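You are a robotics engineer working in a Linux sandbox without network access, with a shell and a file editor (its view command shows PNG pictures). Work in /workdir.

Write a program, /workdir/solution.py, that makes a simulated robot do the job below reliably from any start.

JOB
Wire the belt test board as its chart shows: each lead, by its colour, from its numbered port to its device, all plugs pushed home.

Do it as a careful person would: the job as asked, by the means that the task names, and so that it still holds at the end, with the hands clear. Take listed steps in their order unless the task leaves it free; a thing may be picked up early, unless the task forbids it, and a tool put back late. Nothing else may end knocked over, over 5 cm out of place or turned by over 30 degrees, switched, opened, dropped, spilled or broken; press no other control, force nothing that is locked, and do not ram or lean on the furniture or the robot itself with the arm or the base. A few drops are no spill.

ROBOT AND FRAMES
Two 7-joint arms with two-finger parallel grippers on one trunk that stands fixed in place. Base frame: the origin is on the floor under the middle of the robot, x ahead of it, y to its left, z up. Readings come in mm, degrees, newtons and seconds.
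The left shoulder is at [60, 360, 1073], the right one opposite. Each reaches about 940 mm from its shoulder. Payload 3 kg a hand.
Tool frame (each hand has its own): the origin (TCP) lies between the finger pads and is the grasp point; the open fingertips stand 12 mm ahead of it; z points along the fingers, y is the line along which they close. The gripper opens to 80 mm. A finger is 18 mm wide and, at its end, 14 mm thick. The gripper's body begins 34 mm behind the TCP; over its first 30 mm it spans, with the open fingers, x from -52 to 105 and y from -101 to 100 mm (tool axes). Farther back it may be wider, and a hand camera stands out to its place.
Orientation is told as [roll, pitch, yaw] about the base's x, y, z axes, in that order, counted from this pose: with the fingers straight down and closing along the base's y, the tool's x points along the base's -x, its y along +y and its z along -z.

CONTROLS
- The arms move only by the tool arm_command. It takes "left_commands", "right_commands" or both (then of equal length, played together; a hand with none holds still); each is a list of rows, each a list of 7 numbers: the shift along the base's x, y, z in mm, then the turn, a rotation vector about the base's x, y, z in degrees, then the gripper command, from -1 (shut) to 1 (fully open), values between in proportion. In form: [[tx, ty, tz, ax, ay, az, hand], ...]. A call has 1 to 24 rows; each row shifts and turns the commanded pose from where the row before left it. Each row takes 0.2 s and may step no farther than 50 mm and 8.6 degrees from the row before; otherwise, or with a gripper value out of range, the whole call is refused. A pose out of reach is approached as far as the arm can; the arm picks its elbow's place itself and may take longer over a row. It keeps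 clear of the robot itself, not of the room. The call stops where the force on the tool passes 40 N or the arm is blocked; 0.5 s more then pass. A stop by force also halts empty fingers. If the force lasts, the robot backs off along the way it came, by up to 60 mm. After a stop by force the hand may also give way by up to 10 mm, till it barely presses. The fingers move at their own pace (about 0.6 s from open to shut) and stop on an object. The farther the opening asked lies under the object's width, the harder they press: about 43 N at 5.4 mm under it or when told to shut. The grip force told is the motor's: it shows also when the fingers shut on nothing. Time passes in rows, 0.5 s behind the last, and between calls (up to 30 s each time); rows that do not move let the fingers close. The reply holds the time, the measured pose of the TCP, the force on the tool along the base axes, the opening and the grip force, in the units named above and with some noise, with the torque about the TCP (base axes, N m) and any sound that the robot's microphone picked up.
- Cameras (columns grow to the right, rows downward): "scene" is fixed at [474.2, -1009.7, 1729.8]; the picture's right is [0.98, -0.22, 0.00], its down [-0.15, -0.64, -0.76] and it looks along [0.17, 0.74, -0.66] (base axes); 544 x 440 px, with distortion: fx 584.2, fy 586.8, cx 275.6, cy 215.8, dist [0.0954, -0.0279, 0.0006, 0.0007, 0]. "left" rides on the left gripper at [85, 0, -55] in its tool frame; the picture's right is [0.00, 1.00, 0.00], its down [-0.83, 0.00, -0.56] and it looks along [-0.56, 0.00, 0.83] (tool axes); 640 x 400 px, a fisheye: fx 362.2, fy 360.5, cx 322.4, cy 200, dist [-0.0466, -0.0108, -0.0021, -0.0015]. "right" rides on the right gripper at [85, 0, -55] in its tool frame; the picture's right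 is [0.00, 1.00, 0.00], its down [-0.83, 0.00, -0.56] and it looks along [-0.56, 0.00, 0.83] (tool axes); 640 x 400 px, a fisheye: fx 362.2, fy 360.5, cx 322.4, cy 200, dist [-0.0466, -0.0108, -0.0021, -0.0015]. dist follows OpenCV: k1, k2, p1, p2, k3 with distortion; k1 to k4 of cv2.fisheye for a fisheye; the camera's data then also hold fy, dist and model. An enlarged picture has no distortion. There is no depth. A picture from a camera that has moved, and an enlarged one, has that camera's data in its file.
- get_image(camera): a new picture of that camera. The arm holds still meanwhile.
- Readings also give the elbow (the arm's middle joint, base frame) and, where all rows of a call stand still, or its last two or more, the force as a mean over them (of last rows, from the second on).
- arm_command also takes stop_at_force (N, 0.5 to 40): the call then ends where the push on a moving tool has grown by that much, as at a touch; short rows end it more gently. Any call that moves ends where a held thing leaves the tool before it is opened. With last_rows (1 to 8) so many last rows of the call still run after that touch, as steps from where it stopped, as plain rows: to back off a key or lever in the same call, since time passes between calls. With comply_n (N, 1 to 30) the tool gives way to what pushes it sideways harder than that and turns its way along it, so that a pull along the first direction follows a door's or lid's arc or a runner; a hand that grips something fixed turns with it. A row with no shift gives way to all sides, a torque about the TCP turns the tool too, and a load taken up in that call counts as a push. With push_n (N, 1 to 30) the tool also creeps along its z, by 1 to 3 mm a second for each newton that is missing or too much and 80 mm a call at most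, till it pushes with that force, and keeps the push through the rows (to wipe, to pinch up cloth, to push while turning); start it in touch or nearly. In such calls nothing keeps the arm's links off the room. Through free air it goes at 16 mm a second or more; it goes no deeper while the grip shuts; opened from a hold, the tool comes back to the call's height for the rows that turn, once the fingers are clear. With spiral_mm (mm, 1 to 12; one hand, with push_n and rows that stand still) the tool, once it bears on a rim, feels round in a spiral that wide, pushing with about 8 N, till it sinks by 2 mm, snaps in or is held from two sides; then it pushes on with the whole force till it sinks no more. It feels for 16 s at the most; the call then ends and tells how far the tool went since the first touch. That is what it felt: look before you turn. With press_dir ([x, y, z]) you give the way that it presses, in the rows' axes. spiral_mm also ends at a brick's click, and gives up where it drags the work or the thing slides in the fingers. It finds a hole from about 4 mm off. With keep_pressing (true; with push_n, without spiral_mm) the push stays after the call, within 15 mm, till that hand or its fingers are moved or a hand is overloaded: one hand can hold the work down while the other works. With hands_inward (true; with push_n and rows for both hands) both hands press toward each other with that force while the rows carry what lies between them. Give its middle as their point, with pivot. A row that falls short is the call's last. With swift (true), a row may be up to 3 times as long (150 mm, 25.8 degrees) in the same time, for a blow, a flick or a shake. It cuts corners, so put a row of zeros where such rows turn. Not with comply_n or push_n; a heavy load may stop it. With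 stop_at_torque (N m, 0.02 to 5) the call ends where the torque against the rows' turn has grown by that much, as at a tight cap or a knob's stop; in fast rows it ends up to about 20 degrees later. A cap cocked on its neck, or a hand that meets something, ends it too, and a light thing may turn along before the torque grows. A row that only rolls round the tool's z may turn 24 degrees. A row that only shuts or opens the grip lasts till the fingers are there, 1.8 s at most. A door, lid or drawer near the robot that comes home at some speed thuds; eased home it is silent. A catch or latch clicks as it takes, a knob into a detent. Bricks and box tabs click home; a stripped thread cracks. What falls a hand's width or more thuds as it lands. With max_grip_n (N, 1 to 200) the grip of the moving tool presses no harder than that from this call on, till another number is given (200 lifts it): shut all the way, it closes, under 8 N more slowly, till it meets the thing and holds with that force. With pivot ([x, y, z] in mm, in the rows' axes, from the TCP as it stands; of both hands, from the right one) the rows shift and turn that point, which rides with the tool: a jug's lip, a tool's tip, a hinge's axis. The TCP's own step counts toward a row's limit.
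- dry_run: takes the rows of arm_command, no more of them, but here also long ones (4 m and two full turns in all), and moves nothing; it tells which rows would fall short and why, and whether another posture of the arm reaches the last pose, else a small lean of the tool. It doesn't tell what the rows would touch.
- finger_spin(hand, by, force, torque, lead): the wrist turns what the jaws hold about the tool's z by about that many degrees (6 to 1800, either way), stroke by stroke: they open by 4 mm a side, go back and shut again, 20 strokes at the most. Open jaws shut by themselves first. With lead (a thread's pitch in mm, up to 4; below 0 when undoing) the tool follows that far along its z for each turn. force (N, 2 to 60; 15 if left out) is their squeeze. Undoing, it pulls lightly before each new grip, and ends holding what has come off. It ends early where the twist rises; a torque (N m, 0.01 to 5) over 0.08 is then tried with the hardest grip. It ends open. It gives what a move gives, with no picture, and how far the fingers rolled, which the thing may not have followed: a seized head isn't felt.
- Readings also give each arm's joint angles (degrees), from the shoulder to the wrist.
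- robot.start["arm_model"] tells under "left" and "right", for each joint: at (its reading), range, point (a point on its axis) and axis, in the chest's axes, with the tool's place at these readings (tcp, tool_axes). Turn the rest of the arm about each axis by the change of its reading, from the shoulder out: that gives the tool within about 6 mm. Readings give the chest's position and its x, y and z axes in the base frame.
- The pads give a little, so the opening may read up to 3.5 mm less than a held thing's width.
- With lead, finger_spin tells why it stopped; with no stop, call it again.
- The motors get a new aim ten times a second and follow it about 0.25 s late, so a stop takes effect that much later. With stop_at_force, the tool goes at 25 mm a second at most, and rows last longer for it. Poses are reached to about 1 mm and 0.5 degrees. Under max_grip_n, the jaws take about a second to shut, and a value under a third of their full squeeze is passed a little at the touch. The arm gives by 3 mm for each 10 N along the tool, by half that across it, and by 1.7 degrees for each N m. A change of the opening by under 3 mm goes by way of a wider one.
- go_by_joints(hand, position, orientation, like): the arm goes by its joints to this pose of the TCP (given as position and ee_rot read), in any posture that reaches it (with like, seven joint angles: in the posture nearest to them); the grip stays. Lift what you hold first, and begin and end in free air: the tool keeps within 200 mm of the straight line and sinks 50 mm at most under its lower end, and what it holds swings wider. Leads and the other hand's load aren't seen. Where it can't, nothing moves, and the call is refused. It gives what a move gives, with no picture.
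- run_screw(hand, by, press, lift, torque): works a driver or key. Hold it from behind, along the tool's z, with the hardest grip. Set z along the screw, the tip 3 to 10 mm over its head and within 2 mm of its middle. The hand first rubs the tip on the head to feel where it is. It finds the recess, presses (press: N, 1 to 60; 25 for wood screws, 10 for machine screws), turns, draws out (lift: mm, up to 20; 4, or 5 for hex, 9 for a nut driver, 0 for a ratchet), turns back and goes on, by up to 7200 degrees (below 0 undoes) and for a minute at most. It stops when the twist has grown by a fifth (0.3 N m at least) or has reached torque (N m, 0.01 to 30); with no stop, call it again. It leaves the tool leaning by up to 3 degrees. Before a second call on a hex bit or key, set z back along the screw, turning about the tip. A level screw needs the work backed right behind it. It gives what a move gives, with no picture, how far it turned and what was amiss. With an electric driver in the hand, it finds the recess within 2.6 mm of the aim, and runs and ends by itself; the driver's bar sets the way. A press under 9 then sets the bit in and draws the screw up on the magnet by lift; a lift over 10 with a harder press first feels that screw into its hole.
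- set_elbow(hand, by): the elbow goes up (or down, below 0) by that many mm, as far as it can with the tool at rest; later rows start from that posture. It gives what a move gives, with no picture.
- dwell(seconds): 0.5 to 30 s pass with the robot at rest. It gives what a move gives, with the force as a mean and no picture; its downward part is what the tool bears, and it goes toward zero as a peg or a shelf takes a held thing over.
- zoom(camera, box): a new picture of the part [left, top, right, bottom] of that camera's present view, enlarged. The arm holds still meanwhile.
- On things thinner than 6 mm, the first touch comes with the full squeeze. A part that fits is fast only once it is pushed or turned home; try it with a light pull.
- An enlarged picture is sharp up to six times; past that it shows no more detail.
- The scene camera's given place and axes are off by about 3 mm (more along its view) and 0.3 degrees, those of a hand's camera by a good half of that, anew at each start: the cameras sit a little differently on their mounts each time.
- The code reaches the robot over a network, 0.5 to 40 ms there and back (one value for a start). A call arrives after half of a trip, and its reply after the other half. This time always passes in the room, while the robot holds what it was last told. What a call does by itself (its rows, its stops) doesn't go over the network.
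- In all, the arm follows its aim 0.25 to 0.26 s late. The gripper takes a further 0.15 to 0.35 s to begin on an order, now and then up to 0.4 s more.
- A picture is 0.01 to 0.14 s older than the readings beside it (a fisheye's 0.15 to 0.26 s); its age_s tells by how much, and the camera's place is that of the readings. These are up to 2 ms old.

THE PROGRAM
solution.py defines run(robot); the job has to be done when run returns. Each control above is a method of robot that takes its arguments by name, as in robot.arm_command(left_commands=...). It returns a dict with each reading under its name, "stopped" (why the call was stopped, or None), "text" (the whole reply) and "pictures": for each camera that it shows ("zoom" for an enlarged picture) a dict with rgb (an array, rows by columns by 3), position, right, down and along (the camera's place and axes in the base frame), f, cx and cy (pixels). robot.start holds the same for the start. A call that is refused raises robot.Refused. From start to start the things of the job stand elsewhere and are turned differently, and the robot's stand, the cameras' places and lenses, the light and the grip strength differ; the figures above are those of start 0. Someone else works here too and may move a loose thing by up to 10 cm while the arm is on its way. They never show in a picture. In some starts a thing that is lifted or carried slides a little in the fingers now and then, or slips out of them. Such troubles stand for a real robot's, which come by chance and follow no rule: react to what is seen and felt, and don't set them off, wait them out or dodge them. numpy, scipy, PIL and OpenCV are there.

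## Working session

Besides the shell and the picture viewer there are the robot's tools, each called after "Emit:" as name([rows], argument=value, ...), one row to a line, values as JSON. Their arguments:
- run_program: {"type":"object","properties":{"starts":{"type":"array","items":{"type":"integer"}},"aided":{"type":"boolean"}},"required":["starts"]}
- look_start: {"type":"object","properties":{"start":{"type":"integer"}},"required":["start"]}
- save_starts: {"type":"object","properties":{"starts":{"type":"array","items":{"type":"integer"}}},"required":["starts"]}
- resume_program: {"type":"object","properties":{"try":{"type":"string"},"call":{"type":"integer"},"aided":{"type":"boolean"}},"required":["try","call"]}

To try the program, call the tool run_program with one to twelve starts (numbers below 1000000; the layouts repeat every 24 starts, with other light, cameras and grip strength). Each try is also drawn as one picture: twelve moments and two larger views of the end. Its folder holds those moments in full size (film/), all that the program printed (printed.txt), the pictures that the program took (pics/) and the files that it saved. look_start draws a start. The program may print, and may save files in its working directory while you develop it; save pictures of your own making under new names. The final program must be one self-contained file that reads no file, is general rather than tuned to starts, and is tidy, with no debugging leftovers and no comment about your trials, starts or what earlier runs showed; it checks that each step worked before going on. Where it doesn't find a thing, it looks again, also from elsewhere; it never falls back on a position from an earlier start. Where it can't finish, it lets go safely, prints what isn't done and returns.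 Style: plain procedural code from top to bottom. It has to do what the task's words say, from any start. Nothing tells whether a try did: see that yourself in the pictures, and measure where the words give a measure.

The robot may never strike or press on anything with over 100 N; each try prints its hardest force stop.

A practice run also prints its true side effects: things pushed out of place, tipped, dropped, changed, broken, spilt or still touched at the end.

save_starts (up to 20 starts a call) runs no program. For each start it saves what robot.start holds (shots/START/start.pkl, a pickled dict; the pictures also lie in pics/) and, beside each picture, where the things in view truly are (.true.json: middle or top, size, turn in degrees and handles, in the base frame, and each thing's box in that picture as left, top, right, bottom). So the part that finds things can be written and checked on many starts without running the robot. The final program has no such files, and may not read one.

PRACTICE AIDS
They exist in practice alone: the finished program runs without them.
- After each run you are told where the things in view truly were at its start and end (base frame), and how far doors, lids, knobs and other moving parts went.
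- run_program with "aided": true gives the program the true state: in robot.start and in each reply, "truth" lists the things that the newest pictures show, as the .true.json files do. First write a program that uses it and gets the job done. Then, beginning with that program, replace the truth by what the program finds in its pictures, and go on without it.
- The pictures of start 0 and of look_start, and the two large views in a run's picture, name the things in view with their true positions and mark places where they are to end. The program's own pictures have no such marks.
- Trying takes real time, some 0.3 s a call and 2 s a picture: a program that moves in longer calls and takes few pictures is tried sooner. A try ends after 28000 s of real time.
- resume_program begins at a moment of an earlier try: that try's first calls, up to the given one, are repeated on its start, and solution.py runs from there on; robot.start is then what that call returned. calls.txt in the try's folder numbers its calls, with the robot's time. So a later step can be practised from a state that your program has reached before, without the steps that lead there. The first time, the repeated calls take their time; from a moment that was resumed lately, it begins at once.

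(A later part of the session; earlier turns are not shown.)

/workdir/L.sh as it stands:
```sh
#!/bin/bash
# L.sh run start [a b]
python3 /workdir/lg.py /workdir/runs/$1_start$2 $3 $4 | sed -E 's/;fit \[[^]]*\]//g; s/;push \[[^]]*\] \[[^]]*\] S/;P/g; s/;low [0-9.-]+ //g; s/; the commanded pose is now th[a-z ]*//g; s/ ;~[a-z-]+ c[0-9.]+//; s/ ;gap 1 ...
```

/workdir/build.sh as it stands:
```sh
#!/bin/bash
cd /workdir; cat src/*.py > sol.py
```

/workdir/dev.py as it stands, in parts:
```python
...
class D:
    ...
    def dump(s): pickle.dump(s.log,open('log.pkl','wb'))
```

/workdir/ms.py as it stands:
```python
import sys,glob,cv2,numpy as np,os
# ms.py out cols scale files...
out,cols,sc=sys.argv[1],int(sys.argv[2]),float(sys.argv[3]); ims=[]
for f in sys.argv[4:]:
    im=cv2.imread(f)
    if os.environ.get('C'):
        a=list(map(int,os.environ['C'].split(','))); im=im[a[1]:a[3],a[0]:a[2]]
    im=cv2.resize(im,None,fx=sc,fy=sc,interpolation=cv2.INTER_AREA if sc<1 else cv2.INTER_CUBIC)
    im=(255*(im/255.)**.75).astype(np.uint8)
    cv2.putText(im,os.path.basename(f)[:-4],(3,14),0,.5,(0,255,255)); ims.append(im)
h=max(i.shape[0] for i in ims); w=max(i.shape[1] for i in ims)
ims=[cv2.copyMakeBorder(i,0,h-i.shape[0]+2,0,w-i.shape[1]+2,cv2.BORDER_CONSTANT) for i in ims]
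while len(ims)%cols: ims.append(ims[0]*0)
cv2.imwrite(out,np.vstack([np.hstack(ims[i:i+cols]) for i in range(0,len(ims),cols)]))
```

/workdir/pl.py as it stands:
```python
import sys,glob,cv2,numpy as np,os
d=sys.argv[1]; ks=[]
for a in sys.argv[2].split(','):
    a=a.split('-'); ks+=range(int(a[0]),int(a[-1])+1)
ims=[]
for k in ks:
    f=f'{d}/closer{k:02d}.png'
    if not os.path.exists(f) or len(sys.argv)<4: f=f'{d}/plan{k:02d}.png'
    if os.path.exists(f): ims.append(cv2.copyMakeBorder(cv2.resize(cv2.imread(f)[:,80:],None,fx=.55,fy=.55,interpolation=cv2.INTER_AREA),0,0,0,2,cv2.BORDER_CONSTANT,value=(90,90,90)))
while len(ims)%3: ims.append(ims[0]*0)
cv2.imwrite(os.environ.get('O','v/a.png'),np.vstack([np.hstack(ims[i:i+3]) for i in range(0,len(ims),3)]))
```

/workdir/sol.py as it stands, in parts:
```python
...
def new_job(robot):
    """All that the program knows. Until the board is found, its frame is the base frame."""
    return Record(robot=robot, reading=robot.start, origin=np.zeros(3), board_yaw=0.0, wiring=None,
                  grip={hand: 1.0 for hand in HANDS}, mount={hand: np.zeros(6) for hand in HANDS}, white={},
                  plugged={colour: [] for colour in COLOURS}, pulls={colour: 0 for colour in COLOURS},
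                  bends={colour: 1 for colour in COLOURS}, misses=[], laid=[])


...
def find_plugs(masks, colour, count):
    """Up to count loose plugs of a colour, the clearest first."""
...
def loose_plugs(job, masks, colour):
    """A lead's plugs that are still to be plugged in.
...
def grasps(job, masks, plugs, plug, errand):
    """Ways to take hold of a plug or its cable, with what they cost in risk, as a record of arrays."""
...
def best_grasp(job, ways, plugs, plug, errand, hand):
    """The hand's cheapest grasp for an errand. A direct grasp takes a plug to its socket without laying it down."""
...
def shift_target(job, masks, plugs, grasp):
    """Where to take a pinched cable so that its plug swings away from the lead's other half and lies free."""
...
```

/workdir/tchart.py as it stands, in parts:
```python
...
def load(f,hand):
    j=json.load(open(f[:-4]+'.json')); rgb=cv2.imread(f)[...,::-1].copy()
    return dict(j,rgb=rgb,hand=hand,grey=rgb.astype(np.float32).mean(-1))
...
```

```bash
cd /workdir && for s in 41 47 31; do echo "== $s"; W=200 ./L.sh 026 $s | sed -E 's/ t=[0-9]+//; s/ s-?1 w[0-9]+//; s/;outside \[[^]]*\] \[[^]]*\]/OUT/g; s/ +[01]\.[0-9]+ ;P True/ P/g; s/ (False|True)//g'; done
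```

```text
== 41

1 R blue>pull - c0.4 yaw 14 b225 at -30,-457 ;gap 3.3
2 R green>pull - c0.4 yaw 9 b245 at -161,-426 ;gap 3.6
3 R purple>-255 c0.7 yaw -82 at -207,-63 ;tow 85 0.0 P
4 R purple>-84 c8.8 yaw 39 b12 at -81,103 N N ;anew purple ;tow 45 1.7 P N N ;anew purple ;tow 85 2.0 OUT P N N ;anew pur
13 R purple>-84 c1.4 yaw 17 at -53,64 P
14 L orange>shift - c3.4 yaw -21 b128 at -131,244 ;gap 3.2 ;shift [-121. 175. 14.] [-147. 209. 14.] 0.8
15 L orange>0 c0.6 yaw -120 at -121,114 ;tow 340 0.0 P
16 L orange>-345 relay c3.6 yaw -194 at -139,269 ;STOP n371 in row 1 (left hand): the held thing left the tool; the commanded pose i [643.2, 274.1, 753.7] [0.0, -10.0, 92.0] >-136,-192,-
17 R orange>-345 c0.4 yaw -94 at -136,-189  0.98 ;P P
18 R blue>-42 c1.1 yaw 95 at -82,-516 ;tow -372 0.4 P
19 R blue>210 relay c0.0 yaw -82 at -210,-374 >-160,208,75
20 L blue>210 c0.4 yaw 86 at -152,185 P
21 L yellow>shift - c3.0 yaw -74 b119 at -47,390 ;gap 3.5 ;shift [-123. 305. 14.] [-84. 408. 14.] 1000.8
22 L yellow>shift - c5.1 yaw -46 b92 at -47,363 ;gap 3.1 ;shift [-155. 339. 14.] [-122. 416. 14.] 1.9
23 L yellow>84 c0.5 yaw -114 at -162,308 ;tow 414 0.1 P
24 L yellow>-175 relay c0.0 yaw 61 at -156,416 >-184,192,90
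25 R yellow>-175 c0.0 yaw 68 at -184,187 P
26 R green>42 c0.0 yaw 98 at -193,-435 ;tow -328 0.6 P ;unwind right [-52.6, 14.4, 61.9, 121.4, -14.9, 55.6, 18.0] [-5.9, 7.3, 13.3, 121.5, -1.8, 54.5, 8.6]
27 R green>335 relay c0.0 yaw -85 at -170,-326 >-172,192,75
28 L green>335 c0.0 yaw 85 at -173,185 P  1.0 ;inspect green 335 -0.16 true  1.0 ;inspect blue 210 -0.69 true  1.0 ;inspect yellow 84 -0.76 true  1.0 ;inspect green 42 -1.0 true  1.0 ;i
== 47

1 R blue>pull - c0.0 yaw -14 b235 at -148,-454 ;gap 3.6
2 R green>pull - c0.7 yaw 0 b235 at -241,-475 ;gap 3.5
3 R purple>-255 c0.4 yaw -77 at -121,-6 ;tow 85 0.0 P N N ;anew purple ;tow 125 0.5 OUT P
6 R purple>-84 c0.0 yaw 71 at -142,112 P
7 L orange>0 c0.0 yaw -90 at -196,276 ;tow 340 0.0 P N N ;anew orange ;tow -340 2.1 P
10 R orange>-345 c0.0 yaw -81 at -197,-355 P
11 L yellow>shift - c4.3 yaw -68 b128 at -67,369 ;STOP n273 in row 8 (left hand): the arm was blocked (forearm on something outside) [669.2, 285.0, 913.4] [-0.2, -4.2, -39.3] ;~none
12 L yellow>shift - c5.8 yaw 37 b65 at -78,309 ;gap 3.3 ;shift [-137. 260. 14.] [-127. 306. 14.] 0.8
13 L yellow>84 c0.1 yaw -116 at -143,267 ;tow 414 0.1 ;STOP n308 in row 7 (left hand): the arm was blocked (forearm on something outside) [647.3, 230.2, 836.7] [0.6, -12.2, -106.2] 
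14 R yellow>-175 c0.0 yaw -68 at -163,49 ;tow 155 0.1 P N N ;anew yellow ;tow 155 2.1 OUT P N N ;anew yellow ;tow 115 2.2 
19 L yellow>84 c0.0 yaw 77 at -191,163 P
20 R green>shift - c1.3 yaw 98 b56 at -176,-476 ;gap 3.0 ;shift [-120. -414. 14.] [-110. -480. 14.] 1.0
21 R green>42 c0.0 yaw 90 at -208,-441 ;tow -358 1.0 P
22 R green>335 relay c1.2 yaw -89 b4 at -147,-300 >-160,272,75
23 L green>335 c0.0 yaw 89 at -156,261 P
24 R blue>-42 c0.0 yaw 74 at -13,-504 ;low 15.0
25 R blue>-42 c4.1 yaw 43 at -14,-504 ;low 13.7
26 R blue>shift - c0.9 yaw 61 b38 at -25,-534 ;gap 2.6 ;shift [ -57. -481. 14.] [ -73. -516. 14.] 0.8
27 R blue>-42 c0.1 yaw 84 at -67,-492 ;tow -382 0.0 OUT P
28 R blue>210 relay c0.0 yaw -92 at -205,-412 >-160,272,75
29 L blue>210 c0.0 yaw 80 at -165,261 P  1.0 ;inspect green 335 -0.04 true  1.0 ;inspect blue 210 0.16 true  1.0 ;inspect yellow 84 -0.6 true  1.0 ;inspect green 42 0.27 true  1.0 ;insp
== 31

1 R blue>pull - c3.0 yaw -111 b235 at -148,-375 ;gap 3.6
2 R green>pull - c0.2 yaw 19 b235 at -124,-445 ;gap 3.7
3 R purple>-255 c0.0 yaw -68 at -172,-98 ;tow 75 0.2 P
4 R purple>-84 c0.0 yaw 78 at -175,76 P
5 L yellow>shift - c1.4 yaw -58 b47 at -102,242 ;gap 3.4 ;shift [-174. 190. 14.] [-186. 237. 14.] 1.5
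6 L yellow>84 c0.0 yaw -99 at -187,199 ;tow 414 0.1 P
7 L yellow>-175 relay c0.0 yaw 74 at -128,443 >-160,-80,-75
8 R yellow>-175 c0.3 yaw -85 at -163,-75 P
9 L orange>0 c1.3 yaw -73 at -109,128 ;tow 340 0.0 P ;unwind left [-105.8, -39.5, 130.6, 87.7, 32.4, 70.3, 18.7] [30.9, 29.2, 6.7, 89.3, -1.6, 64.2, 37.4]
10 R orange>-345 c0.8 yaw 31 b12 at -128,243 P
11 R green>42 c0.0 yaw 88 at -203,-464 ;tow -338 0.8 P
12 R green>335 relay c0.4 yaw -60 at -155,-312 >-160,272,75
13 L green>335 c0.0 yaw 88 at -157,261 P
14 R blue>shift - c2.1 yaw 105 b38 at -56,-538 ;gap 3.7 ;shift [-119. -505. 14.] [-109. -540. 14.] 0.8
15 R blue>-42 c0.1 yaw 102 at -107,-528 ;~none
16 R blue>-42 c4.3 yaw 73 at -110,-526 ;tow -382 2.0  0.88 >-184,16,90 ;unwind right [-18.6, 30.8, 55.8, 103.1, -26.4, 63.7, 46.5] [13.6, 19.9, 17.6, 104.2, -5.2, 59.5, 33.2]
17 R blue>-42 c12.7 yaw 45 b12 at -216,0 ;low 11.9
18 R blue>-42 c14.6 yaw 133 b12 at -181,6 ;low 11.7
19 R blue>-42 c19.7 yaw 47 b12 at -216,0 ;low 12.3
20 R blue>-42 c21.1 yaw 135 at -181,10 ;low 12.6
21 R blue>-42 c23.7 yaw 60 b12 at -231,9 ;low 14.7
22 R blue>-42 c23.1 yaw 133 b12 at -180,5 ;low 14.4
23 R blue>-42 c25.9 yaw 60 b12 at -231,9 ;low 13.6
24 R blue>-42 c29.2 yaw 47 b12 at -216,0 ;low 11.4
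25 R blue>-42 c27.6 yaw 135 at -181,10 ;low 14.2
26 R blue>-42 c28.9 yaw 121 b12 at -173,9 ;low 12.6
27 R blue>-42 c31.1 yaw 57 b12 at -231,10 ;low 12.7
28 R blue>-42 c33.8 yaw 135 b12 at -181,5 ;unwind right [57.6, 11.1, -57.2, 122.1, 11.3, 55.3, -5.9] [7.0, 6.2, -5.1, 122.1, 0.9, 54.8, 1.5]
29 R blue>-42 c35.8 yaw 88 at -225,5 ;low 9.9
30 R blue>-42 c20.9 yaw 89 b12 at -181,1 ;tow -342 3.9 P
31 R blue>210 relay c0.0 yaw -82 at -168,-389 >-172,272,75
32 L blue>210 c0.0 yaw 90 at -176,244 P  1.0 ;inspect green 335 -0.52 true  1.0 ;inspect blue 210 -0.43 true  1.0 ;inspect yellow 84 -0.46 true  1.0 ;inspect green 42 0.12 true  1.0 ;in
```

```bash
cd /workdir && grep -l "blocked" runs/02[456]_*/log.txt; grep -h "blocked" runs/02[456]_*/log.txt | cut -c1-140; ls runs/026_start47 | grep -v "plan\|closer\|fit"; sed -n '268,276p;305,310p' runs/026_start47/calls.txt | cut -c1-300; cat at.py
```

```text
runs/024_start7/log.txt
runs/025_start30/log.txt
runs/025_start35/log.txt
runs/026_start47/log.txt
STOP n286 in row 6 (left hand): the arm was blocked (forearm on something outside); the commanded pose is now th [524.5, 327.4, 995.1] [0.7,
STOP n309 in row 3 (left hand): the arm was blocked (forearm on something outside); the commanded pose is now th [519.6, 331.1, 994.1] [0.4,
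STOP n316 in row 6 (left hand): the arm was blocked (forearm on something outside); the commanded pose is now th [515.3, 336.5, 992.7] [1.0,
STOP n340 in row 3 (left hand): the arm was blocked (forearm on something outside); the commanded pose is now th [510.9, 339.5, 992.4] [0.2,
STOP n347 in row 6 (left hand): the arm was blocked (forearm on something outside); the commanded pose is now th [516.7, 334.4, 994.4] [0.6,
STOP n363 in row 3 (left hand): the arm was blocked (forearm on something outside); the commanded pose is now th [511.4, 339.1, 994.7] [0.2,
STOP n251 in row 7 (left hand): the arm was blocked (forearm on something outside); the commanded pose is now th [672.8, 214.7, 839.7] [0.1,
carry False stopped in row 7 (left hand): the arm was blocked (forearm on something outside); the commanded pose is now the measured one 14.
HARD n252 stopped in row 1 (left hand): the arm was blocked; the commanded pose is now the measured one
carry False stopped in row 1 (left hand): the arm was blocked; the commanded pose is now the measured one 14.1 [-1.1 -0.5  0. ]
STOP n298 in row 14 (left hand): the arm was blocked; the commanded pose is now the measured one [727.0, 346.0, 857.1] [-0.5, -9.7, -79.8]
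STOP n273 in row 8 (left hand): the arm was blocked (forearm on something outside) [669.2, 285.0, 913.4] [-0.2, -4.2, -39.3]
STOP n308 in row 7 (left hand): the arm was blocked (forearm on something outside) [647.3, 230.2, 836.7] [0.6, -12.2, -106.2]
carry False stopped in row 7 (left hand): the arm was blocked (forearm on something outside); the commanded pose is now the measured one 13.
HARD n309 in row 2 (left hand): the arm was blocked; the commanded pose is now the
carry False stopped in row 2 (left hand): the arm was blocked; the commanded pose is now the measured one 13.9 [-0.2 -0.2 -0.2]
calls.txt
film
film.png
log.txt
pics
printed.txt
solution.py
268 502.7 s arm_command
269 502.7 s get_image
270 504.6 s arm_command
271 504.7 s get_image
272 508.0 s arm_command
273 510.9 s arm_command
274 513.4 s arm_command
275 513.5 s get_image
276 515.8 s arm_command
305 563.8 s arm_command
306 564.5 s arm_command
307 565.6 s arm_command
308 567.5 s arm_command
309 568.5 s arm_command
310 570.0 s arm_command
import sys,glob,re
d=sys.argv[1]; t0,t1=map(float,sys.argv[2:4])
ts=[float(l.split()[1]) for l in open(d+'/calls.txt') if l.split()[3] in('get_image','zoom')]
fs=sorted((f for f in glob.glob(d+'/pics/*.png') if not f.split('/')[-1].startswith('000')),key=lambda f:int(f.split('/')[-1].split('_')[0]))
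if len(ts)!=len(fs): print('mismatch',len(ts),len(fs),file=sys.stderr)
print(' '.join(f for t,f in zip(ts,fs) if t0<=t<=t1))
```

```bash
cd /workdir && python3 - <<'EOF'
import pickle,glob,numpy as np
for d,ks in (('026_start47',range(1,16)),('025_start35',range(8,15)),('025_start30',range(6,14))):
    print(d)
    for k in ks:
        for kind in ('plan','closer'):
            try: st,_=pickle.load(open(f'runs/{d}/{kind}{k:02d}.pkl','rb'))
            except FileNotFoundError: continue
            r=st['reading']
            if kind=='plan' or r['left_position'][2]<900: print(' ',kind[0],k,np.round(r['left_position']).astype(int),np.round(r['left_joint angles']).astype(int),np.round(r['left_elbow']).astype(int))
EOF
```

```text
026_start47
  p 1 [604 242 989] [  5   8   8 120  -1  55  13] [ 187  338 1375]
  p 2 [607 241 989] [  4   9   8 120  -1  54  12] [ 187  339 1372]
  p 3 [608 240 989] [  4   9   8 119  -1  55  13] [ 186  336 1371]
  p 4 [606 238 990] [  4   9   8 119  -1  55  13] [ 187  336 1374]
  p 5 [606 310 991] [  0   7   5 122   0  54   5] [ 179  352 1378]
  p 6 [606 241 989] [  4   9   9 120  -1  55  13] [ 186  340 1374]
  p 7 [606 242 986] [  3   9   9 120  -1  54  13] [ 190  340 1371]
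  c 7 [588 226 857] [-11  20  23 130   4  29 -84] [ 246  360 1342]
  p 8 [607 240 990] [-29  12  42 119  -9  55  18] [ 197  369 1374]
  p 9 [610 311 992] [-34  10  40 121  -7  55  10] [ 187  385 1374]
  p 10 [608 240 990] [-36  14  50 119 -12  56  20] [ 198  383 1369]
  p 11 [606 240 989] [-38  14  52 119 -12  56  21] [ 201  388 1366]
  p 12 [602 239 989] [-31  11  44 120  -9  55  18] [ 191  370 1372]
  c 12 [709 261 853] [-10  35  21 107 -32  37  69] [ 305  372 1290]
  p 13 [608 242 987] [-23  11  36 119  -7  55  17] [ 194  364 1370]
  c 13 [641 217 856] [-36  40  50 114 -29  45 -86] [ 292  452 1280]
  p 14 [608 238 989] [ -3   9  16 119  -2  55  14] [ 190  345 1373]
  p 15 [605 240 992] [ -6   9  19 120  -3  55  14] [ 189  349 1372]
025_start35
  p 8 [604 242 987] [-28  11  42 120  -8  55  18] [ 194  366 1371]
  c 8 [625 293 855] [-10  24  18 122 -29  38 111] [ 263  368 1329]
  p 9 [601 241 990] [-12   9  25 121  -4  55  15] [ 185  351 1374]
  p 10 [605 239 990] [-15  10  28 120  -4  55  16] [ 189  354 1372]
  p 11 [604 238 989] [-14   9  27 120  -4  55  16] [ 189  354 1372]
  p 12 [605 240 988] [-13   9  26 120  -4  55  15] [ 189  354 1371]
  c 12 [727 346 857] [-30  41  33 101 -16  44 -72] [ 308  452 1266]
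  p 13 [604 238 988] [ -3   9  16 120  -2  55  14] [ 186  346 1372]
  p 14 [606 241 990] [ -6   9  19 120  -3  55  14] [ 188  348 1371]
  c 14 [722 309 853] [-19  36  23 106 -10  34 -46] [ 304  410 1284]
025_start30
  p 6 [607 240 986] [-26  12  39 119  -8  55  18] [ 196  368 1371]
  p 7 [604 308 991] [-31   8  38 122  -6  54   9] [ 180  374 1375]
  p 8 [606 234 991] [-33  12  47 119 -10  55  20] [ 195  375 1368]
  p 9 [605 241 987] [-32  12  46 120 -10  55  19] [ 197  376 1370]
  c 9 [674 194 857] [-32  44  49 109 -35  41 -48] [ 313  448 1265]
  p 10 [604 237 990] [-18  10  31 120  -5  55  16] [ 190  357 1375]
  p 11 [601 238 991] [-20   9  33 121  -5  55  16] [ 188  358 1372]
  c 11 [615 114 855] [ 13  29  13 112 -24  44 119] [ 273  290 1309]
  p 12 [602 240 992] [ 12   8   0 120   1  55  12] [ 183  332 1377]
  p 13 [608 240 990] [ 12   9   1 119   1  55  12] [ 190  335 1371]
```

```bash
cd /workdir && cat > tl2.py <<'EOF'
import sys,glob,re,pickle,numpy as np
sys.path.insert(0,'/workdir'); import sol as S
rows=[]
for run in sys.argv[1:]:
    for d in sorted(glob.glob(f'runs/{run}_start*')):
        n=0; pend=None; g=None
        for l in open(d+'/log.txt'):
            w=l.split()
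            if l.startswith('plan'):
                n=int(w[1])
                if pend:
                    st,m=pickle.load(open(f'{d}/plan{n:02d}.pkl','rb')); masks={c:v.astype('f')/255 for c,v in m.items()}
                    if len(st['plugged'][pend['col']])==1:
                        p=S.find_plugs(masks,pend['col'],1)
                        sock=st['plugged'][pend['col']][0]; sd=np.sign(pend['spot']-sock)
                        pend.update(sd=sd,sock=sock,res=(p[0].place[0],sd*(p[0].place[1]-pend['spot']),sd*p[0].yaw) if p else None,id=d[5:8]+'_'+d.split('start')[1]+':%d'%(n-1))
                        rows.append(pend)
                    pend=None
                kind=''
            m=re.search(r' ([LR]) (\w+)>\S+ \S+ c\S+ yaw (\S+) s(\S+) w(\d+) b(\d+) at (\S+),(\S+)',l)
            if m: g=dict(hand=m[1],col=m[2],yaw=int(m[3]),side=int(m[4]),w=int(m[5]),x=int(m[7]),y=int(m[8]))
            if l.startswith('anew'): g=dict(hand='-',col=w[1],yaw=0,side=0,w=0,x=0,y=0); kind='a'
            if l.startswith('tow'): pend=dict(g,spot=float(w[1]),kind=kind)
            if l.startswith('outside'): pend['kind']+='o'
pickle.dump(rows,open('v/tows.pkl','wb'))
EOF
python3 tl2.py 024 025 026; python3 - <<'EOF'
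import pickle,numpy as np
rows=pickle.load(open('/workdir/v/tows.pkl','rb'))
for c in ('purple','orange','yellow'):
    R=sorted([r for r in rows if r['col']==c and not r['kind']],key=lambda r:r['yaw'])
    print(c,' | '.join('%s y%d s%d/%d w%d (%d,%d) %s'%(r['id'][1:],r['yaw'],r['side'],r['sd'],r['w'],r['x'],r['y'],'OFF' if r['res'] is None else '%d'%r['res'][0]) for r in R))
EOF
```

```text
purple 25_42:3 y-124 s1/1 w23 (-206,-44) -184 | 24_10:3 y-103 s1/1 w23 (-206,40) -167 | 26_34:3 y-103 s1/1 w23 (-206,38) -148 | 26_32:4 y-86 s1/1 w36 (-140,-86) -123 | 26_41:3 y-82 s1/1 w28 (-211,-66) -76 | 24_8:4 y-79 s1/1 w36 (-129,-91) -146 | 25_30:3 y-79 s1/1 w29 (-110,-54) -150 | 26_43:3 y-79 s1/1 w23 (-166,-88) -195 | 25_35:3 y-78 s1/1 w36 (-143,-10) OFF | 24_13:3 y-77 s1/1 w47 (-119,4) -156 | 25_26:3 y-77 s1/1 w28 (-199,-29) -185 | 26_45:4 y-77 s1/1 w23 (-132,-47) OFF | 25_38:3 y-76 s1/1 w23 (-178,-46) OFF | 24_2:3 y-75 s1/1 w28 (-199,-29) -139 | 26_47:3 y-75 s1/1 w28 (-121,-11) OFF | 24_5:3 y-74 s1/1 w23 (-151,-68) -153 | 25_29:3 y-74 s1/1 w23 (-150,-69) -152 | 26_44:3 y-74 s1/1 w23 (-188,-105) -152 | 24_4:2 y-73 s1/1 w23 (-136,-50) OFF | 25_25:3 y-73 s1/1 w36 (-142,-40) -89 | 26_46:3 y-72 s1/1 w28 (-221,4) -151 | 26_28:2 y-71 s1/1 w23 (-137,-50) OFF | 24_7:3 y-68 s1/1 w23 (-172,-101) -177 | 26_31:3 y-68 s1/1 w23 (-171,-100) -173 | 25_24:3 y-63 s1/1 w23 (-182,-49) -135 | 24_0:3 y-61 s1/1 w23 (-180,-48) -191 | 25_39:3 y-60 s1/1 w23 (-181,-102) OFF | 24_3:3 y-57 s1/1 w23 (-214,-48) -227 | 26_27:3 y-55 s1/1 w23 (-215,-48) -152 | 25_40:3 y-54 s1/1 w44 (-99,-1) -152 | 25_36:3 y-43 s1/1 w36 (-90,-46) -174 | 26_60:3 y-43 s1/1 w36 (-91,-46) OFF | 24_18:3 y219 s-1/-1 w28 (-168,-70) -173 | 25_33:3 y221 s1/1 w28 (-158,0) -142
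orange 25_33:14 y-162 s-1/1 w63 (-149,299) -179 | 24_4:6 y-136 s-1/1 w36 (-174,196) -176 | 26_46:10 y-124 s1/1 w23 (-207,243) -156 | 26_41:15 y-120 s1/1 w28 (-127,108) -144 | 26_28:14 y-109 s1/1 w23 (-232,197) OFF | 25_36:5 y-106 s1/1 w23 (-180,276) -172 | 26_60:7 y-106 s1/1 w23 (-180,276) OFF | 24_0:5 y-104 s1/1 w23 (-197,247) -172 | 25_24:5 y-104 s1/1 w23 (-197,245) -157 | 25_35:7 y-102 s1/1 w23 (-208,196) -157 | 24_3:5 y-100 s1/1 w23 (-208,228) -170 | 26_27:5 y-100 s1/1 w23 (-205,226) -129 | 24_18:5 y-97 s1/1 w23 (-202,268) -162 | 25_39:7 y-97 s1/1 w23 (-132,288) -171 | 24_8:6 y-93 s1/1 w57 (-112,106) -165 | 25_42:6 y-93 s1/1 w23 (-201,269) -129 | 24_5:8 y-92 s1/1 w57 (-116,142) OFF | 25_26:5 y-90 s1/1 w23 (-175,209) OFF | 25_38:7 y-90 s1/1 w23 (-199,242) OFF | 26_43:5 y-90 s1/1 w39 (-112,127) -157 | 26_47:7 y-90 s1/1 w23 (-195,273) -253 | 24_2:5 y-89 s1/1 w23 (-169,207) -126 | 25_30:5 y-89 s1/1 w23 (-207,213) OFF | 26_34:6 y-87 s1/1 w23 (-219,207) -155 | 24_10:6 y-85 s1/1 w23 (-222,208) -207 | 26_45:8 y-85 s1/1 w23 (-211,239) OFF | 24_7:9 y-80 s1/1 w62 (-115,119) -137 | 25_29:10 y-78 s1/1 w62 (-110,133) OFF | 26_31:9 y-73 s1/1 w44 (-109,122) -117 | 24_13:5 y-72 s1/1 w23 (-193,246) -131 | 26_32:7 y-67 s1/1 w36 (-112,108) -147 | 25_25:5 y-62 s1/1 w36 (-107,100) -148 | 26_44:5 y-57 s1/1 w36 (-218,206) -245 | 25_40:5 y-53 s1/1 w29 (-190,251) -140
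yellow 26_28:9 y-125 s1/1 w28 (-132,243) -127 | 26_60:15 y-124 s1/1 w23 (-145,202) -173 | 26_32:9 y-116 s1/1 w23 (-165,230) -150 | 26_41:23 y-114 s1/1 w28 (-165,303) -153 | 24_10:9 y-113 s1/1 w23 (-114,261) -186 | 24_8:10 y-108 s1/1 w23 (-183,238) -165 | 26_45:13 y-103 s1/1 w57 (-114,138) -11 | 26_34:13 y-102 s1/1 w28 (-116,261) -42 | 26_31:6 y-100 s1/1 w23 (-188,197) -126 | 25_24:8 y-92 s1/1 w57 (-112,212) -150 | 24_7:6 y-89 s1/1 w23 (-173,177) -154 | 25_38:12 y-89 s1/1 w39 (-112,102) -126 | 24_18:8 y-88 s1/1 w23 (-111,236) -146 | 25_42:9 y-87 s1/1 w23 (-113,235) OFF | 25_33:6 y-85 s1/1 w23 (-140,163) -94 | 25_25:7 y-77 s1/1 w23 (-173,197) -157 | 24_5:5 y-74 s1/1 w23 (-111,213) -152 | 25_29:5 y-74 s1/1 w23 (-111,214) OFF | 25_39:12 y-72 s1/1 w23 (-112,52) -163 | 26_27:8 y-72 s1/1 w62 (-109,123) -152 | 25_30:10 y-71 s1/1 w23 (-160,46) -172 | 25_40:7 y-68 s1/1 w39 (-107,207) OFF | 26_47:14 y-68 s1/1 w23 (-161,43) OFF | 24_0:8 y-62 s1/1 w42 (-104,212) -122 | 24_13:8 y-60 s1/1 w42 (-103,160) -150 | 26_46:7 y-58 s1/1 w29 (-100,113) -119 | 26_43:8 y-53 s1/1 w29 (-97,240) -161 | 24_3:8 y-51 s1/1 w36 (-94,133) -147 | 24_4:11 y-42 s1/1 w47 (-87,154) -154 | 26_44:7 y-42 s1/1 w36 (-90,187) -128 | 25_26:11 y-36 s1/1 w36 (-80,129) -163 | 25_35:15 y-34 s1/1 w47 (-84,246) -137 | 24_2:10 y-23 s1/1 w47 (-71,128) -135
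```

```bash
cd /workdir && python3 pl.py runs/026_start31 1-3,14-19,28-30 c && grep -n -A14 "^plan 16" runs/026_start31/log.txt | cut -c1-170 && ls runs/026_start31/fit16* && python3 ms.py v/b.png 4 0.8 runs/026_start31/fit16* $(python3 at.py runs/026_start31 $(grep "^plan 17" runs/026_start31/log.txt | sed -E 's/.*t=([0-9]+).*/\1/' | awk '{print $1,$1+8}'))
```

```text
132:plan 16 t=724 real 1441 n419 R blue>-42 direct c4.3 yaw 73 s1 w42 b8 at -110,-526
133-closer 16 t=731 real 1448 n422 R blue>-42 direct c0.7 yaw 104 s1 w29 b8 at -116,-490
134-lowered 0.3 [-0.6 -0.5  0. ]
135-shut 14.5 23.2 [-117.8 -492.    15.4]
136-tow -382 2.0 False
137-carry True None 14.5 [ 0.2  1.  -1.4]
138-carry True None 14.5 [ 0.5  0.2 -2.2]
139-carry True None 14.5 [-0.7 -0.   0. ]
140-fit [-21.45   1.99  14.83  24.56   0.46] 0.88
141-spot (array([-184.,   16.,   14.]), np.float64(90.0))
142-carry True None 14.5 [-0.1  0.8  0.1]
143-carry True None 14.5 [ 0.2 -0.2 -0.4]
144-carry True None 14.5 [-0.7  0.9  1.2]
145-unwind right [-18.6, 30.8, 55.8, 103.1, -26.4, 63.7, 46.5] [13.6, 19.9, 17.6, 104.2, -5.2, 59.5, 33.2] None
146-leads {'b': -12.0}
runs/026_start31/fit16_09.png
```

View /workdir/v/a.png

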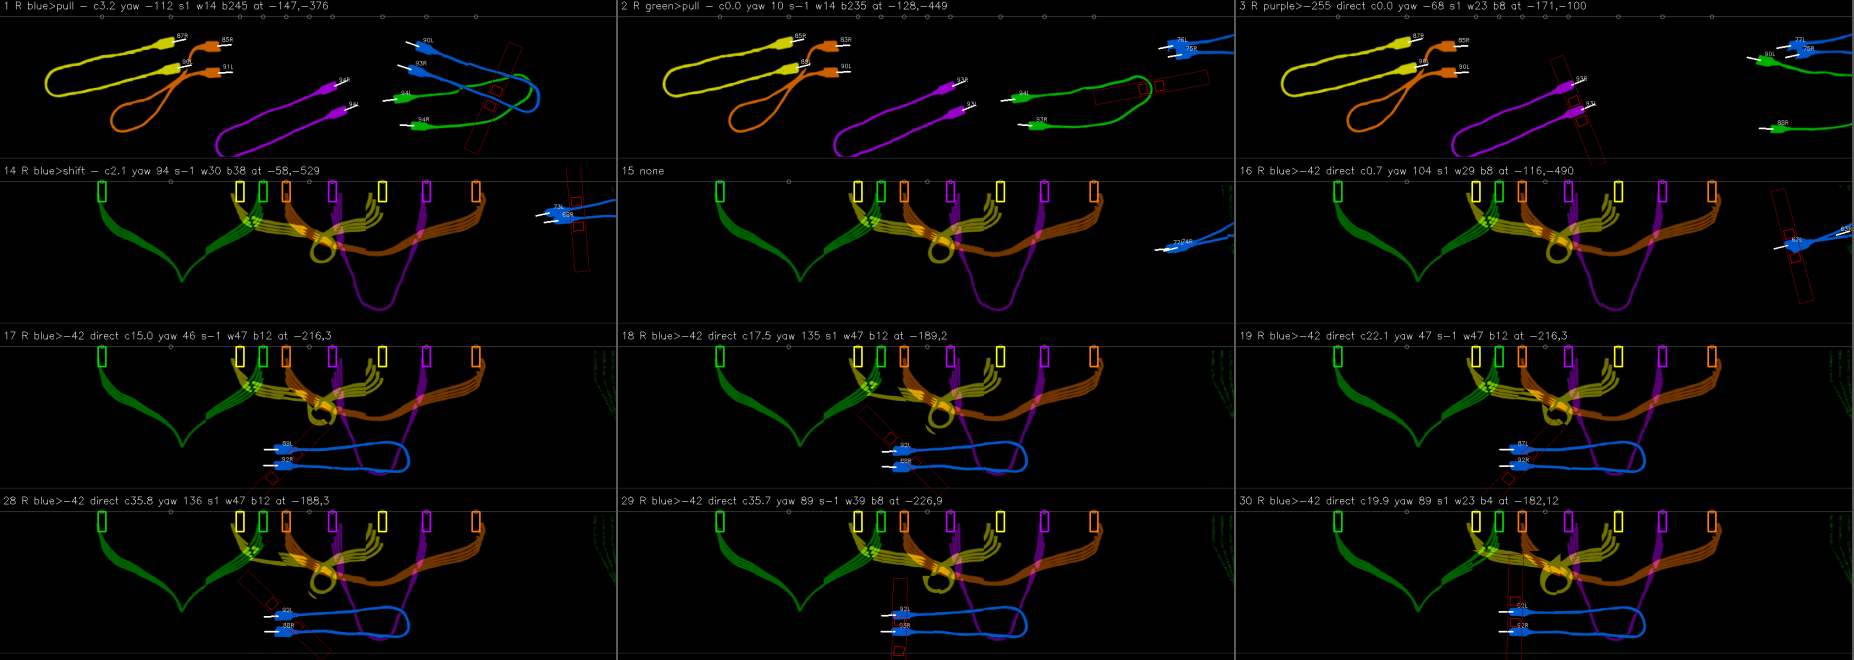

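View /workdir/v/b.png

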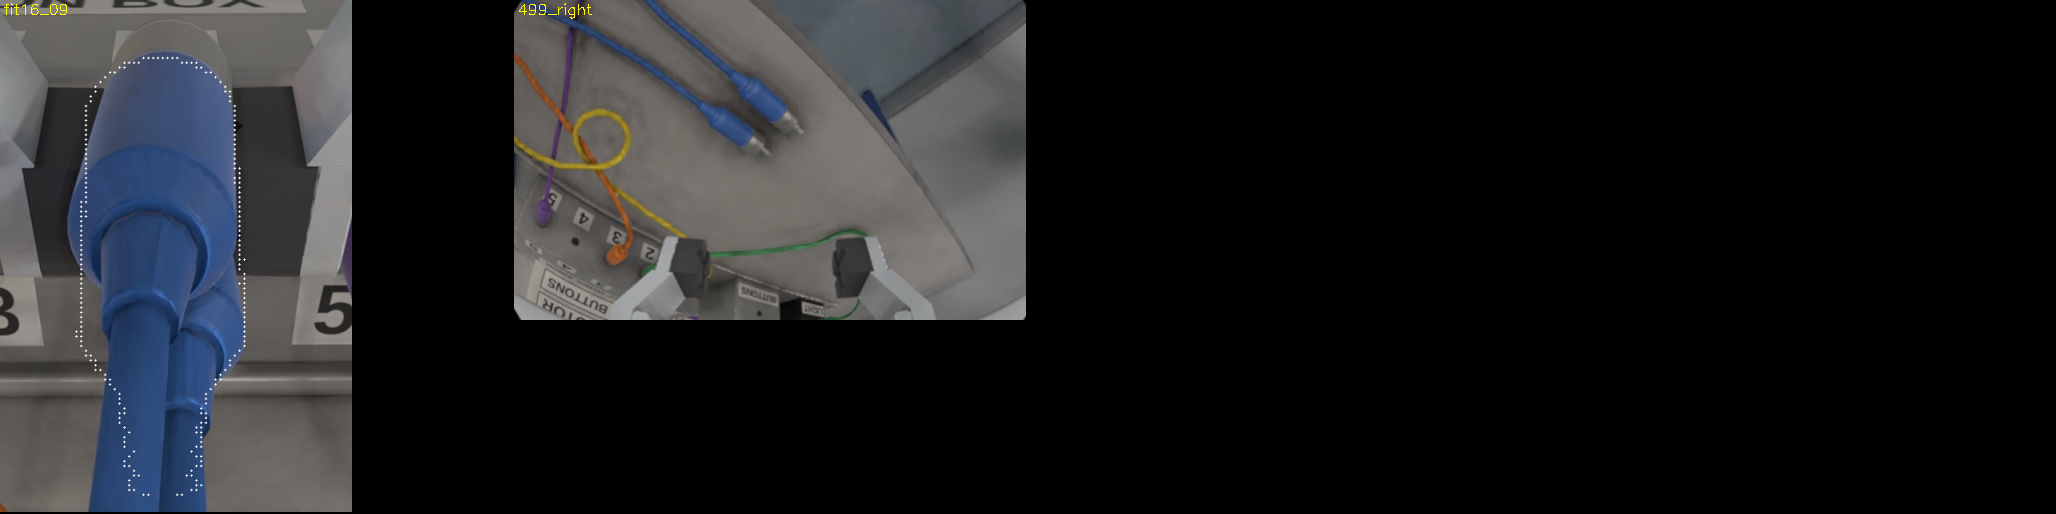

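```bash
cd /workdir && cat > t11.py <<'EOF'
import sys,pickle,numpy as np,cv2,time
sys.path.insert(0,'/workdir'); import sol as S, dbg
from types import SimpleNamespace as R
S.DEBUG=lambda *a,**k: None
st,m=pickle.load(open('runs/'+sys.argv[1]+'.pkl','rb')); job=S.new_job(R(start=None)); vars(job).update(st)
masks={c:v.astype('f')/255 for c,v in m.items()}
plugs=[p for c in S.COLOURS for p in S.loose_plugs(job,masks,c)]
e=R(kind='shift')
for p in [p for p in plugs if p.colour==sys.argv[2]]:
    print(p.place.round(),round(p.yaw),p.side,round(p.score,2))
    w=S.grasps(job,masks,plugs,p,e)
    for h in S.HANDS:
        g=S.best_grasp(job,w,plugs,p,e,h)
        if g.cost<1000:
            t=S.shift_target(job,masks,plugs,g); print('  ',h,round(g.cost,1),g.place.round(),round(g.yaw),g.back,'->',round(t.cost,1),t.spot.round(),t.place.round())
EOF
./build.sh; python3 t11.py 026_start31/plan17 blue; python3 t11.py 026_start45/plan25 green;  python3 t11.py 026_start45/plan29 green; python3 t11.py 026_start41/plan21 yellow;  for s in 43 60 28 34; do echo "== $s"; W=150 ./L.sh 026 $s | sed -E 's/ t=[0-9]+//; s/ s-?1 w[0-9]+//; s/;outside \[[^]]*\] \[[^]]*\]/OUT/g; s/ +[01]\.[0-9]+ ;P True/ P/g; s/ (False|True)//g; s/ +[01]\.[0-9]+ ;inspect.*//' | grep -v "c[0-2]\.[0-9] .* P$\|relay c0.0.*>[-0-9,]*$"; done
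```

```text
[-187.   13.    0.] 90 1 0.94
   left 1.9 [-187.  -23.   14.] -89 38.0 -> 1005.0 [-138.    8.   14.] [-136.  -28.   14.]
   right 0.9 [-187.  -23.   14.] 91 38.0 -> 1005.0 [-138.    8.   14.] [-136.  -28.   14.]
[-216.   13.    0.] 89 -1 0.94
   left 1.9 [-217.  -23.   14.] -90 38.0 -> 1000.8 [-265.    9.   14.] [-267.  -30.   14.]
   right 0.9 [-217.  -23.   14.] 90 38.0 -> 1000.8 [-265.    9.   14.] [-267.  -30.   14.]
[-114. -458.    0.] 18 1 0.77
   right 1.5 [-180. -481.   14.] 29 65.0 -> 0.8 [-103. -506.   14.] [-162. -527.   14.]
[-118. -433.    0.] 36 -1 0.76
   right 1.7 [-181. -481.   14.] 29 74.0 -> 1000.8 [-151. -397.   14.] [-212. -443.   14.]
[-107. -556.    0.] -4 -1 0.66
   right 1.5 [-172. -551.   14.] 3 65.0 -> 3.0 [-112. -491.   14.] [-188. -486.   14.]
[-208. -552.    0.] -180 1 0.66
   right 1.3 [-244. -533.   14.] -14 38.0 -> 1000.8 [-203. -503.   14.] [-263. -580.   14.]
[-85. 273.   0.] -126 1 0.92
   left 3.0 [-47. 391.  14.] -74 119.0 -> 1.1 [-122.  306.   14.] [-89. 398.  14.]
[-45. 246.   0.] -126 -1 0.88
== 43

1 R blue>pull - c0.2 yaw 15 b235 at -33,-447 ;gap 3.6
2 R green>pull - c1.0 yaw -5 b235 at -246,-436 ;gap 3.8
6 L orange>-345 relay c0.1 yaw 73 at -160,291 >-160,144,75
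12 R green>335 relay c0.7 yaw -45 at -141,-299 >-160,208,75
14 R blue>-42 c0.0 yaw 93 at -84,-513 ;tow -382 0.0 P N N ;anew blue ;tow -342 2.0 OUT
== 60

1 R green>pull - c0.5 yaw -1 b235 at -240,-440 ;gap 3.3
2 R blue>pull - c0.4 yaw 12 b225 at -20,-486 ;gap 3.0
3 R purple>-255 c1.4 yaw -41 at -91,-44 ;tow 85 0.0 P N N ;anew purple ;tow 45 1.7 ;outside [-314. -242. 130.] [ -55. -253. 60
7 L orange>0 c0.0 yaw -106 at -179,280 ;tow 340 0.0 P N N ;anew orange ;tow -340 2.0 OUT 
12 R orange>-345 c0.0 yaw -63 at -147,-382 P ;unwind left [-46.4, 12.0, 55.3, 121.6, -11.5, 55.0, 15.2] [-4.0, 7.1, 11.4, 121.9, -1.3, 54
14 L yellow>shift - c5.0 yaw 30 b47 at -69,229 ;gap 3.1 ;shift [-130. 206. 14.] [-115. 253. 14.] 0.8
18 R green>shift - c1.4 yaw 71 b56 at -132,-479 ;gap 2.6 ;shift [-165. -408. 14.] [-180. -472. 14.] 0.8
20 R green>335 relay c0.4 yaw -61 at -151,-315 >-160,208,75
22 R blue>-42 c0.0 yaw 93 at -84,-511 ;tow -382 0.0 P ;unwind right [-106.6, -33.6, 131.1, 96.5, 28.8, 65.7, 15.8] [22.6, 24.6, 1
== 28

1 R blue>pull - c2.4 yaw 6 b235 at -99,-483 ;gap 3.3
2 R purple>-255 c0.0 yaw -72 at -137,-47 ;tow 85 0.0 P N N ;anew purple ;tow 45 1.7 ;outside [-314. -274. 130.] [ -55. -255. 60
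8 L yellow>shift - c3.3 yaw 27 b38 at -67,238 ;gap 2.8 ;shift [-127. 241. 14.] [-106. 273. 14.] 0.8
12 R green>pull - c0.4 yaw 3 b235 at -104,-586 ;gap 2.9
13 L orange>shift - c1.6 yaw -115 b65 at -185,258 ;gap 2.9 ;shift [-173. 175. 14.] [-135. 251. 14.] 0.8
14 L orange>0 c0.0 yaw -109 at -232,199 ;tow 340 0.0 P ;unwind left [-54.7, 16.2, 64.5, 121.3, -17.2, 55.8, 19.5] [-8.1, 7.6, 15.7,
24 L blue>210 c8.1 yaw 52 b12 at -177,130  0.99 ;P  0.99 ;P  0.99 ;push [ 8.3 -0. -0.2] [-9.3 12.2 -3.7] >-184,320,90
== 34

1 R green>pull - c0.0 yaw 15 b235 at -124,-440 ;gap 3.3
2 R blue>pull - c0.3 yaw 23 b235 at -12,-453 ;gap 3.0
4 L purple>-255 relay c4.0 yaw 90 b4 at -148,283 >-160,-256,-75
13 L yellow>84 c0.7 yaw -102 at -116,269 ;tow 414 0.1 P ;unwind right [-40.9, 14.7, 55.5, 119.3, -14.0, 55.9, 22.2] [-1.5, 8.9, 14.
14 L yellow>-175 relay c2.2 yaw 18 b12 at -50,386 >-160,-256,-75
16 R green>shift - c1.2 yaw 77 b56 at -142,-472 ;gap 2.7 ;shift [-184. -407. 14.] [-193. -471. 14.] 0.8
18 R green>335 relay c0.4 yaw -89 at -148,-314 >-184,-256,-90
```

```bash
cd /workdir && f() { python3 at.py runs/026_start$1 $(grep "^plan $2 " runs/026_start$1/log.txt | sed -E 's/.*t=([0-9]+).*/\1/' | awk '{print $1,$1+9}') | awk '{print $1}'; }; python3 ms.py v/b.png 3 0.9 $(f 47 24) $(f 47 26) $(f 45 25) $(f 28 24) $(f 41 4) $(f 41 16); W=330 ./L.sh 026 28 24 25; W=330 ./L.sh 026 34 18 19;  W=330 ./L.sh 026 41 16 17; grep -A14 "^plan 24" runs/026_start28/log.txt | cut -c1-140
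```

```text
24 t=1069 L blue>210 c8.1 yaw 52 s-1 w47 b12 at -177,130  0.99 ;P False  0.99 ;P False  0.99 ;push [ 8.3 -0. -0.2] [-9.3 12.2 -3.7] False >-184,320,90
25 t=1175 L blue>210 c0.0 yaw 89 s-1 w23 at -187,301 P  1.0 ;inspect green 335 0.24 true  1.0 ;inspect blue 210 -0.0 true  1.0 ;inspect yellow 84 -0.33 true  1.0 ;inspect green 42 -0.34 true  1.0 ;inspect orange 0 0.32 true  1.0 ;inspect blue -42 -0.43 true  1.0 ;inspect purple -84 0.19 true  1.0 ;inspect yellow -175 0.04 true  

18 t=812 R green>335 relay c0.4 yaw -89 s1 w28 at -148,-314 >-184,-256,-90
19 t=845 L green>335 c0.0 yaw -89 s1 w23 at -181,-251 P  1.0 ;inspect green 335 -1.32 true  1.0 ;inspect blue 210 -0.84 true  1.0 ;inspect yellow 84 -0.34 true  1.0 ;inspect green 42 -0.55 true  1.0 ;inspect orange 0 -0.38 true  1.0 ;inspect blue -42 0.36 true  1.0 ;inspect purple -84 0.3 true  1.0 ;inspect yellow -175 0.19 true

16 t=690 L orange>-345 relay c3.6 yaw -194 s-1 w36 at -139,269 ;STOP n371 in row 1 (left hand): the held thing left the tool; the commanded pose i [643.2, 274.1, 753.7] [0.0, -10.0, 92.0] >-136,-192,-75
17 t=740 R orange>-345 c0.4 yaw -94 s1 w28 at -136,-189  0.98 ;P False P
plan 24 t=1069 real 2043 n572 L blue>210 direct c8.1 yaw 52 s-1 w47 b12 at -177,130
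closer 24 t=1075 real 2050 n575 L blue>210 direct c13.5 yaw 48 s-1 w47 b12 at -175,135
lowered 2.2 [-0.7 -0.   0.9]
shut 13.9 42.3 [-175.9  135.    16.5]
carry True None 13.9 [-0.6 -0.5  0. ]
carry True None 13.8 [ 1.3 -0.4  0.1]
fit [-1.99  0.12 -3.6   3.31  0.2 ] 0.99
push [7.9 1.1 1.4] [-2.6  0.9 -0.6] stopped in row 3 (left hand): it sank and bears again, or is held from two sides; the commanded pose is 
fit [-1.58 -0.21 -4.79  1.28 -0.09] 0.99
push [ 8.6  0.7 -0.2] [-3.2 -0.6  1.6] stopped in row 3 (left hand): it sank and bears again, or is held from two sides; the commanded pose 
fit [-1.8  -0.06 -4.82  1.01 -0.05] 0.99
push [ 8.3 -0.  -0.2] [-9.3 12.2 -3.7] None False
spot (array([-184.,  320.,   14.]), np.float64(90.0))
carry True None 13.8 [ 0.7 -0.7 -0.4]
carry True None 13.7 [ 1.3 -0.3 -0.2]
```

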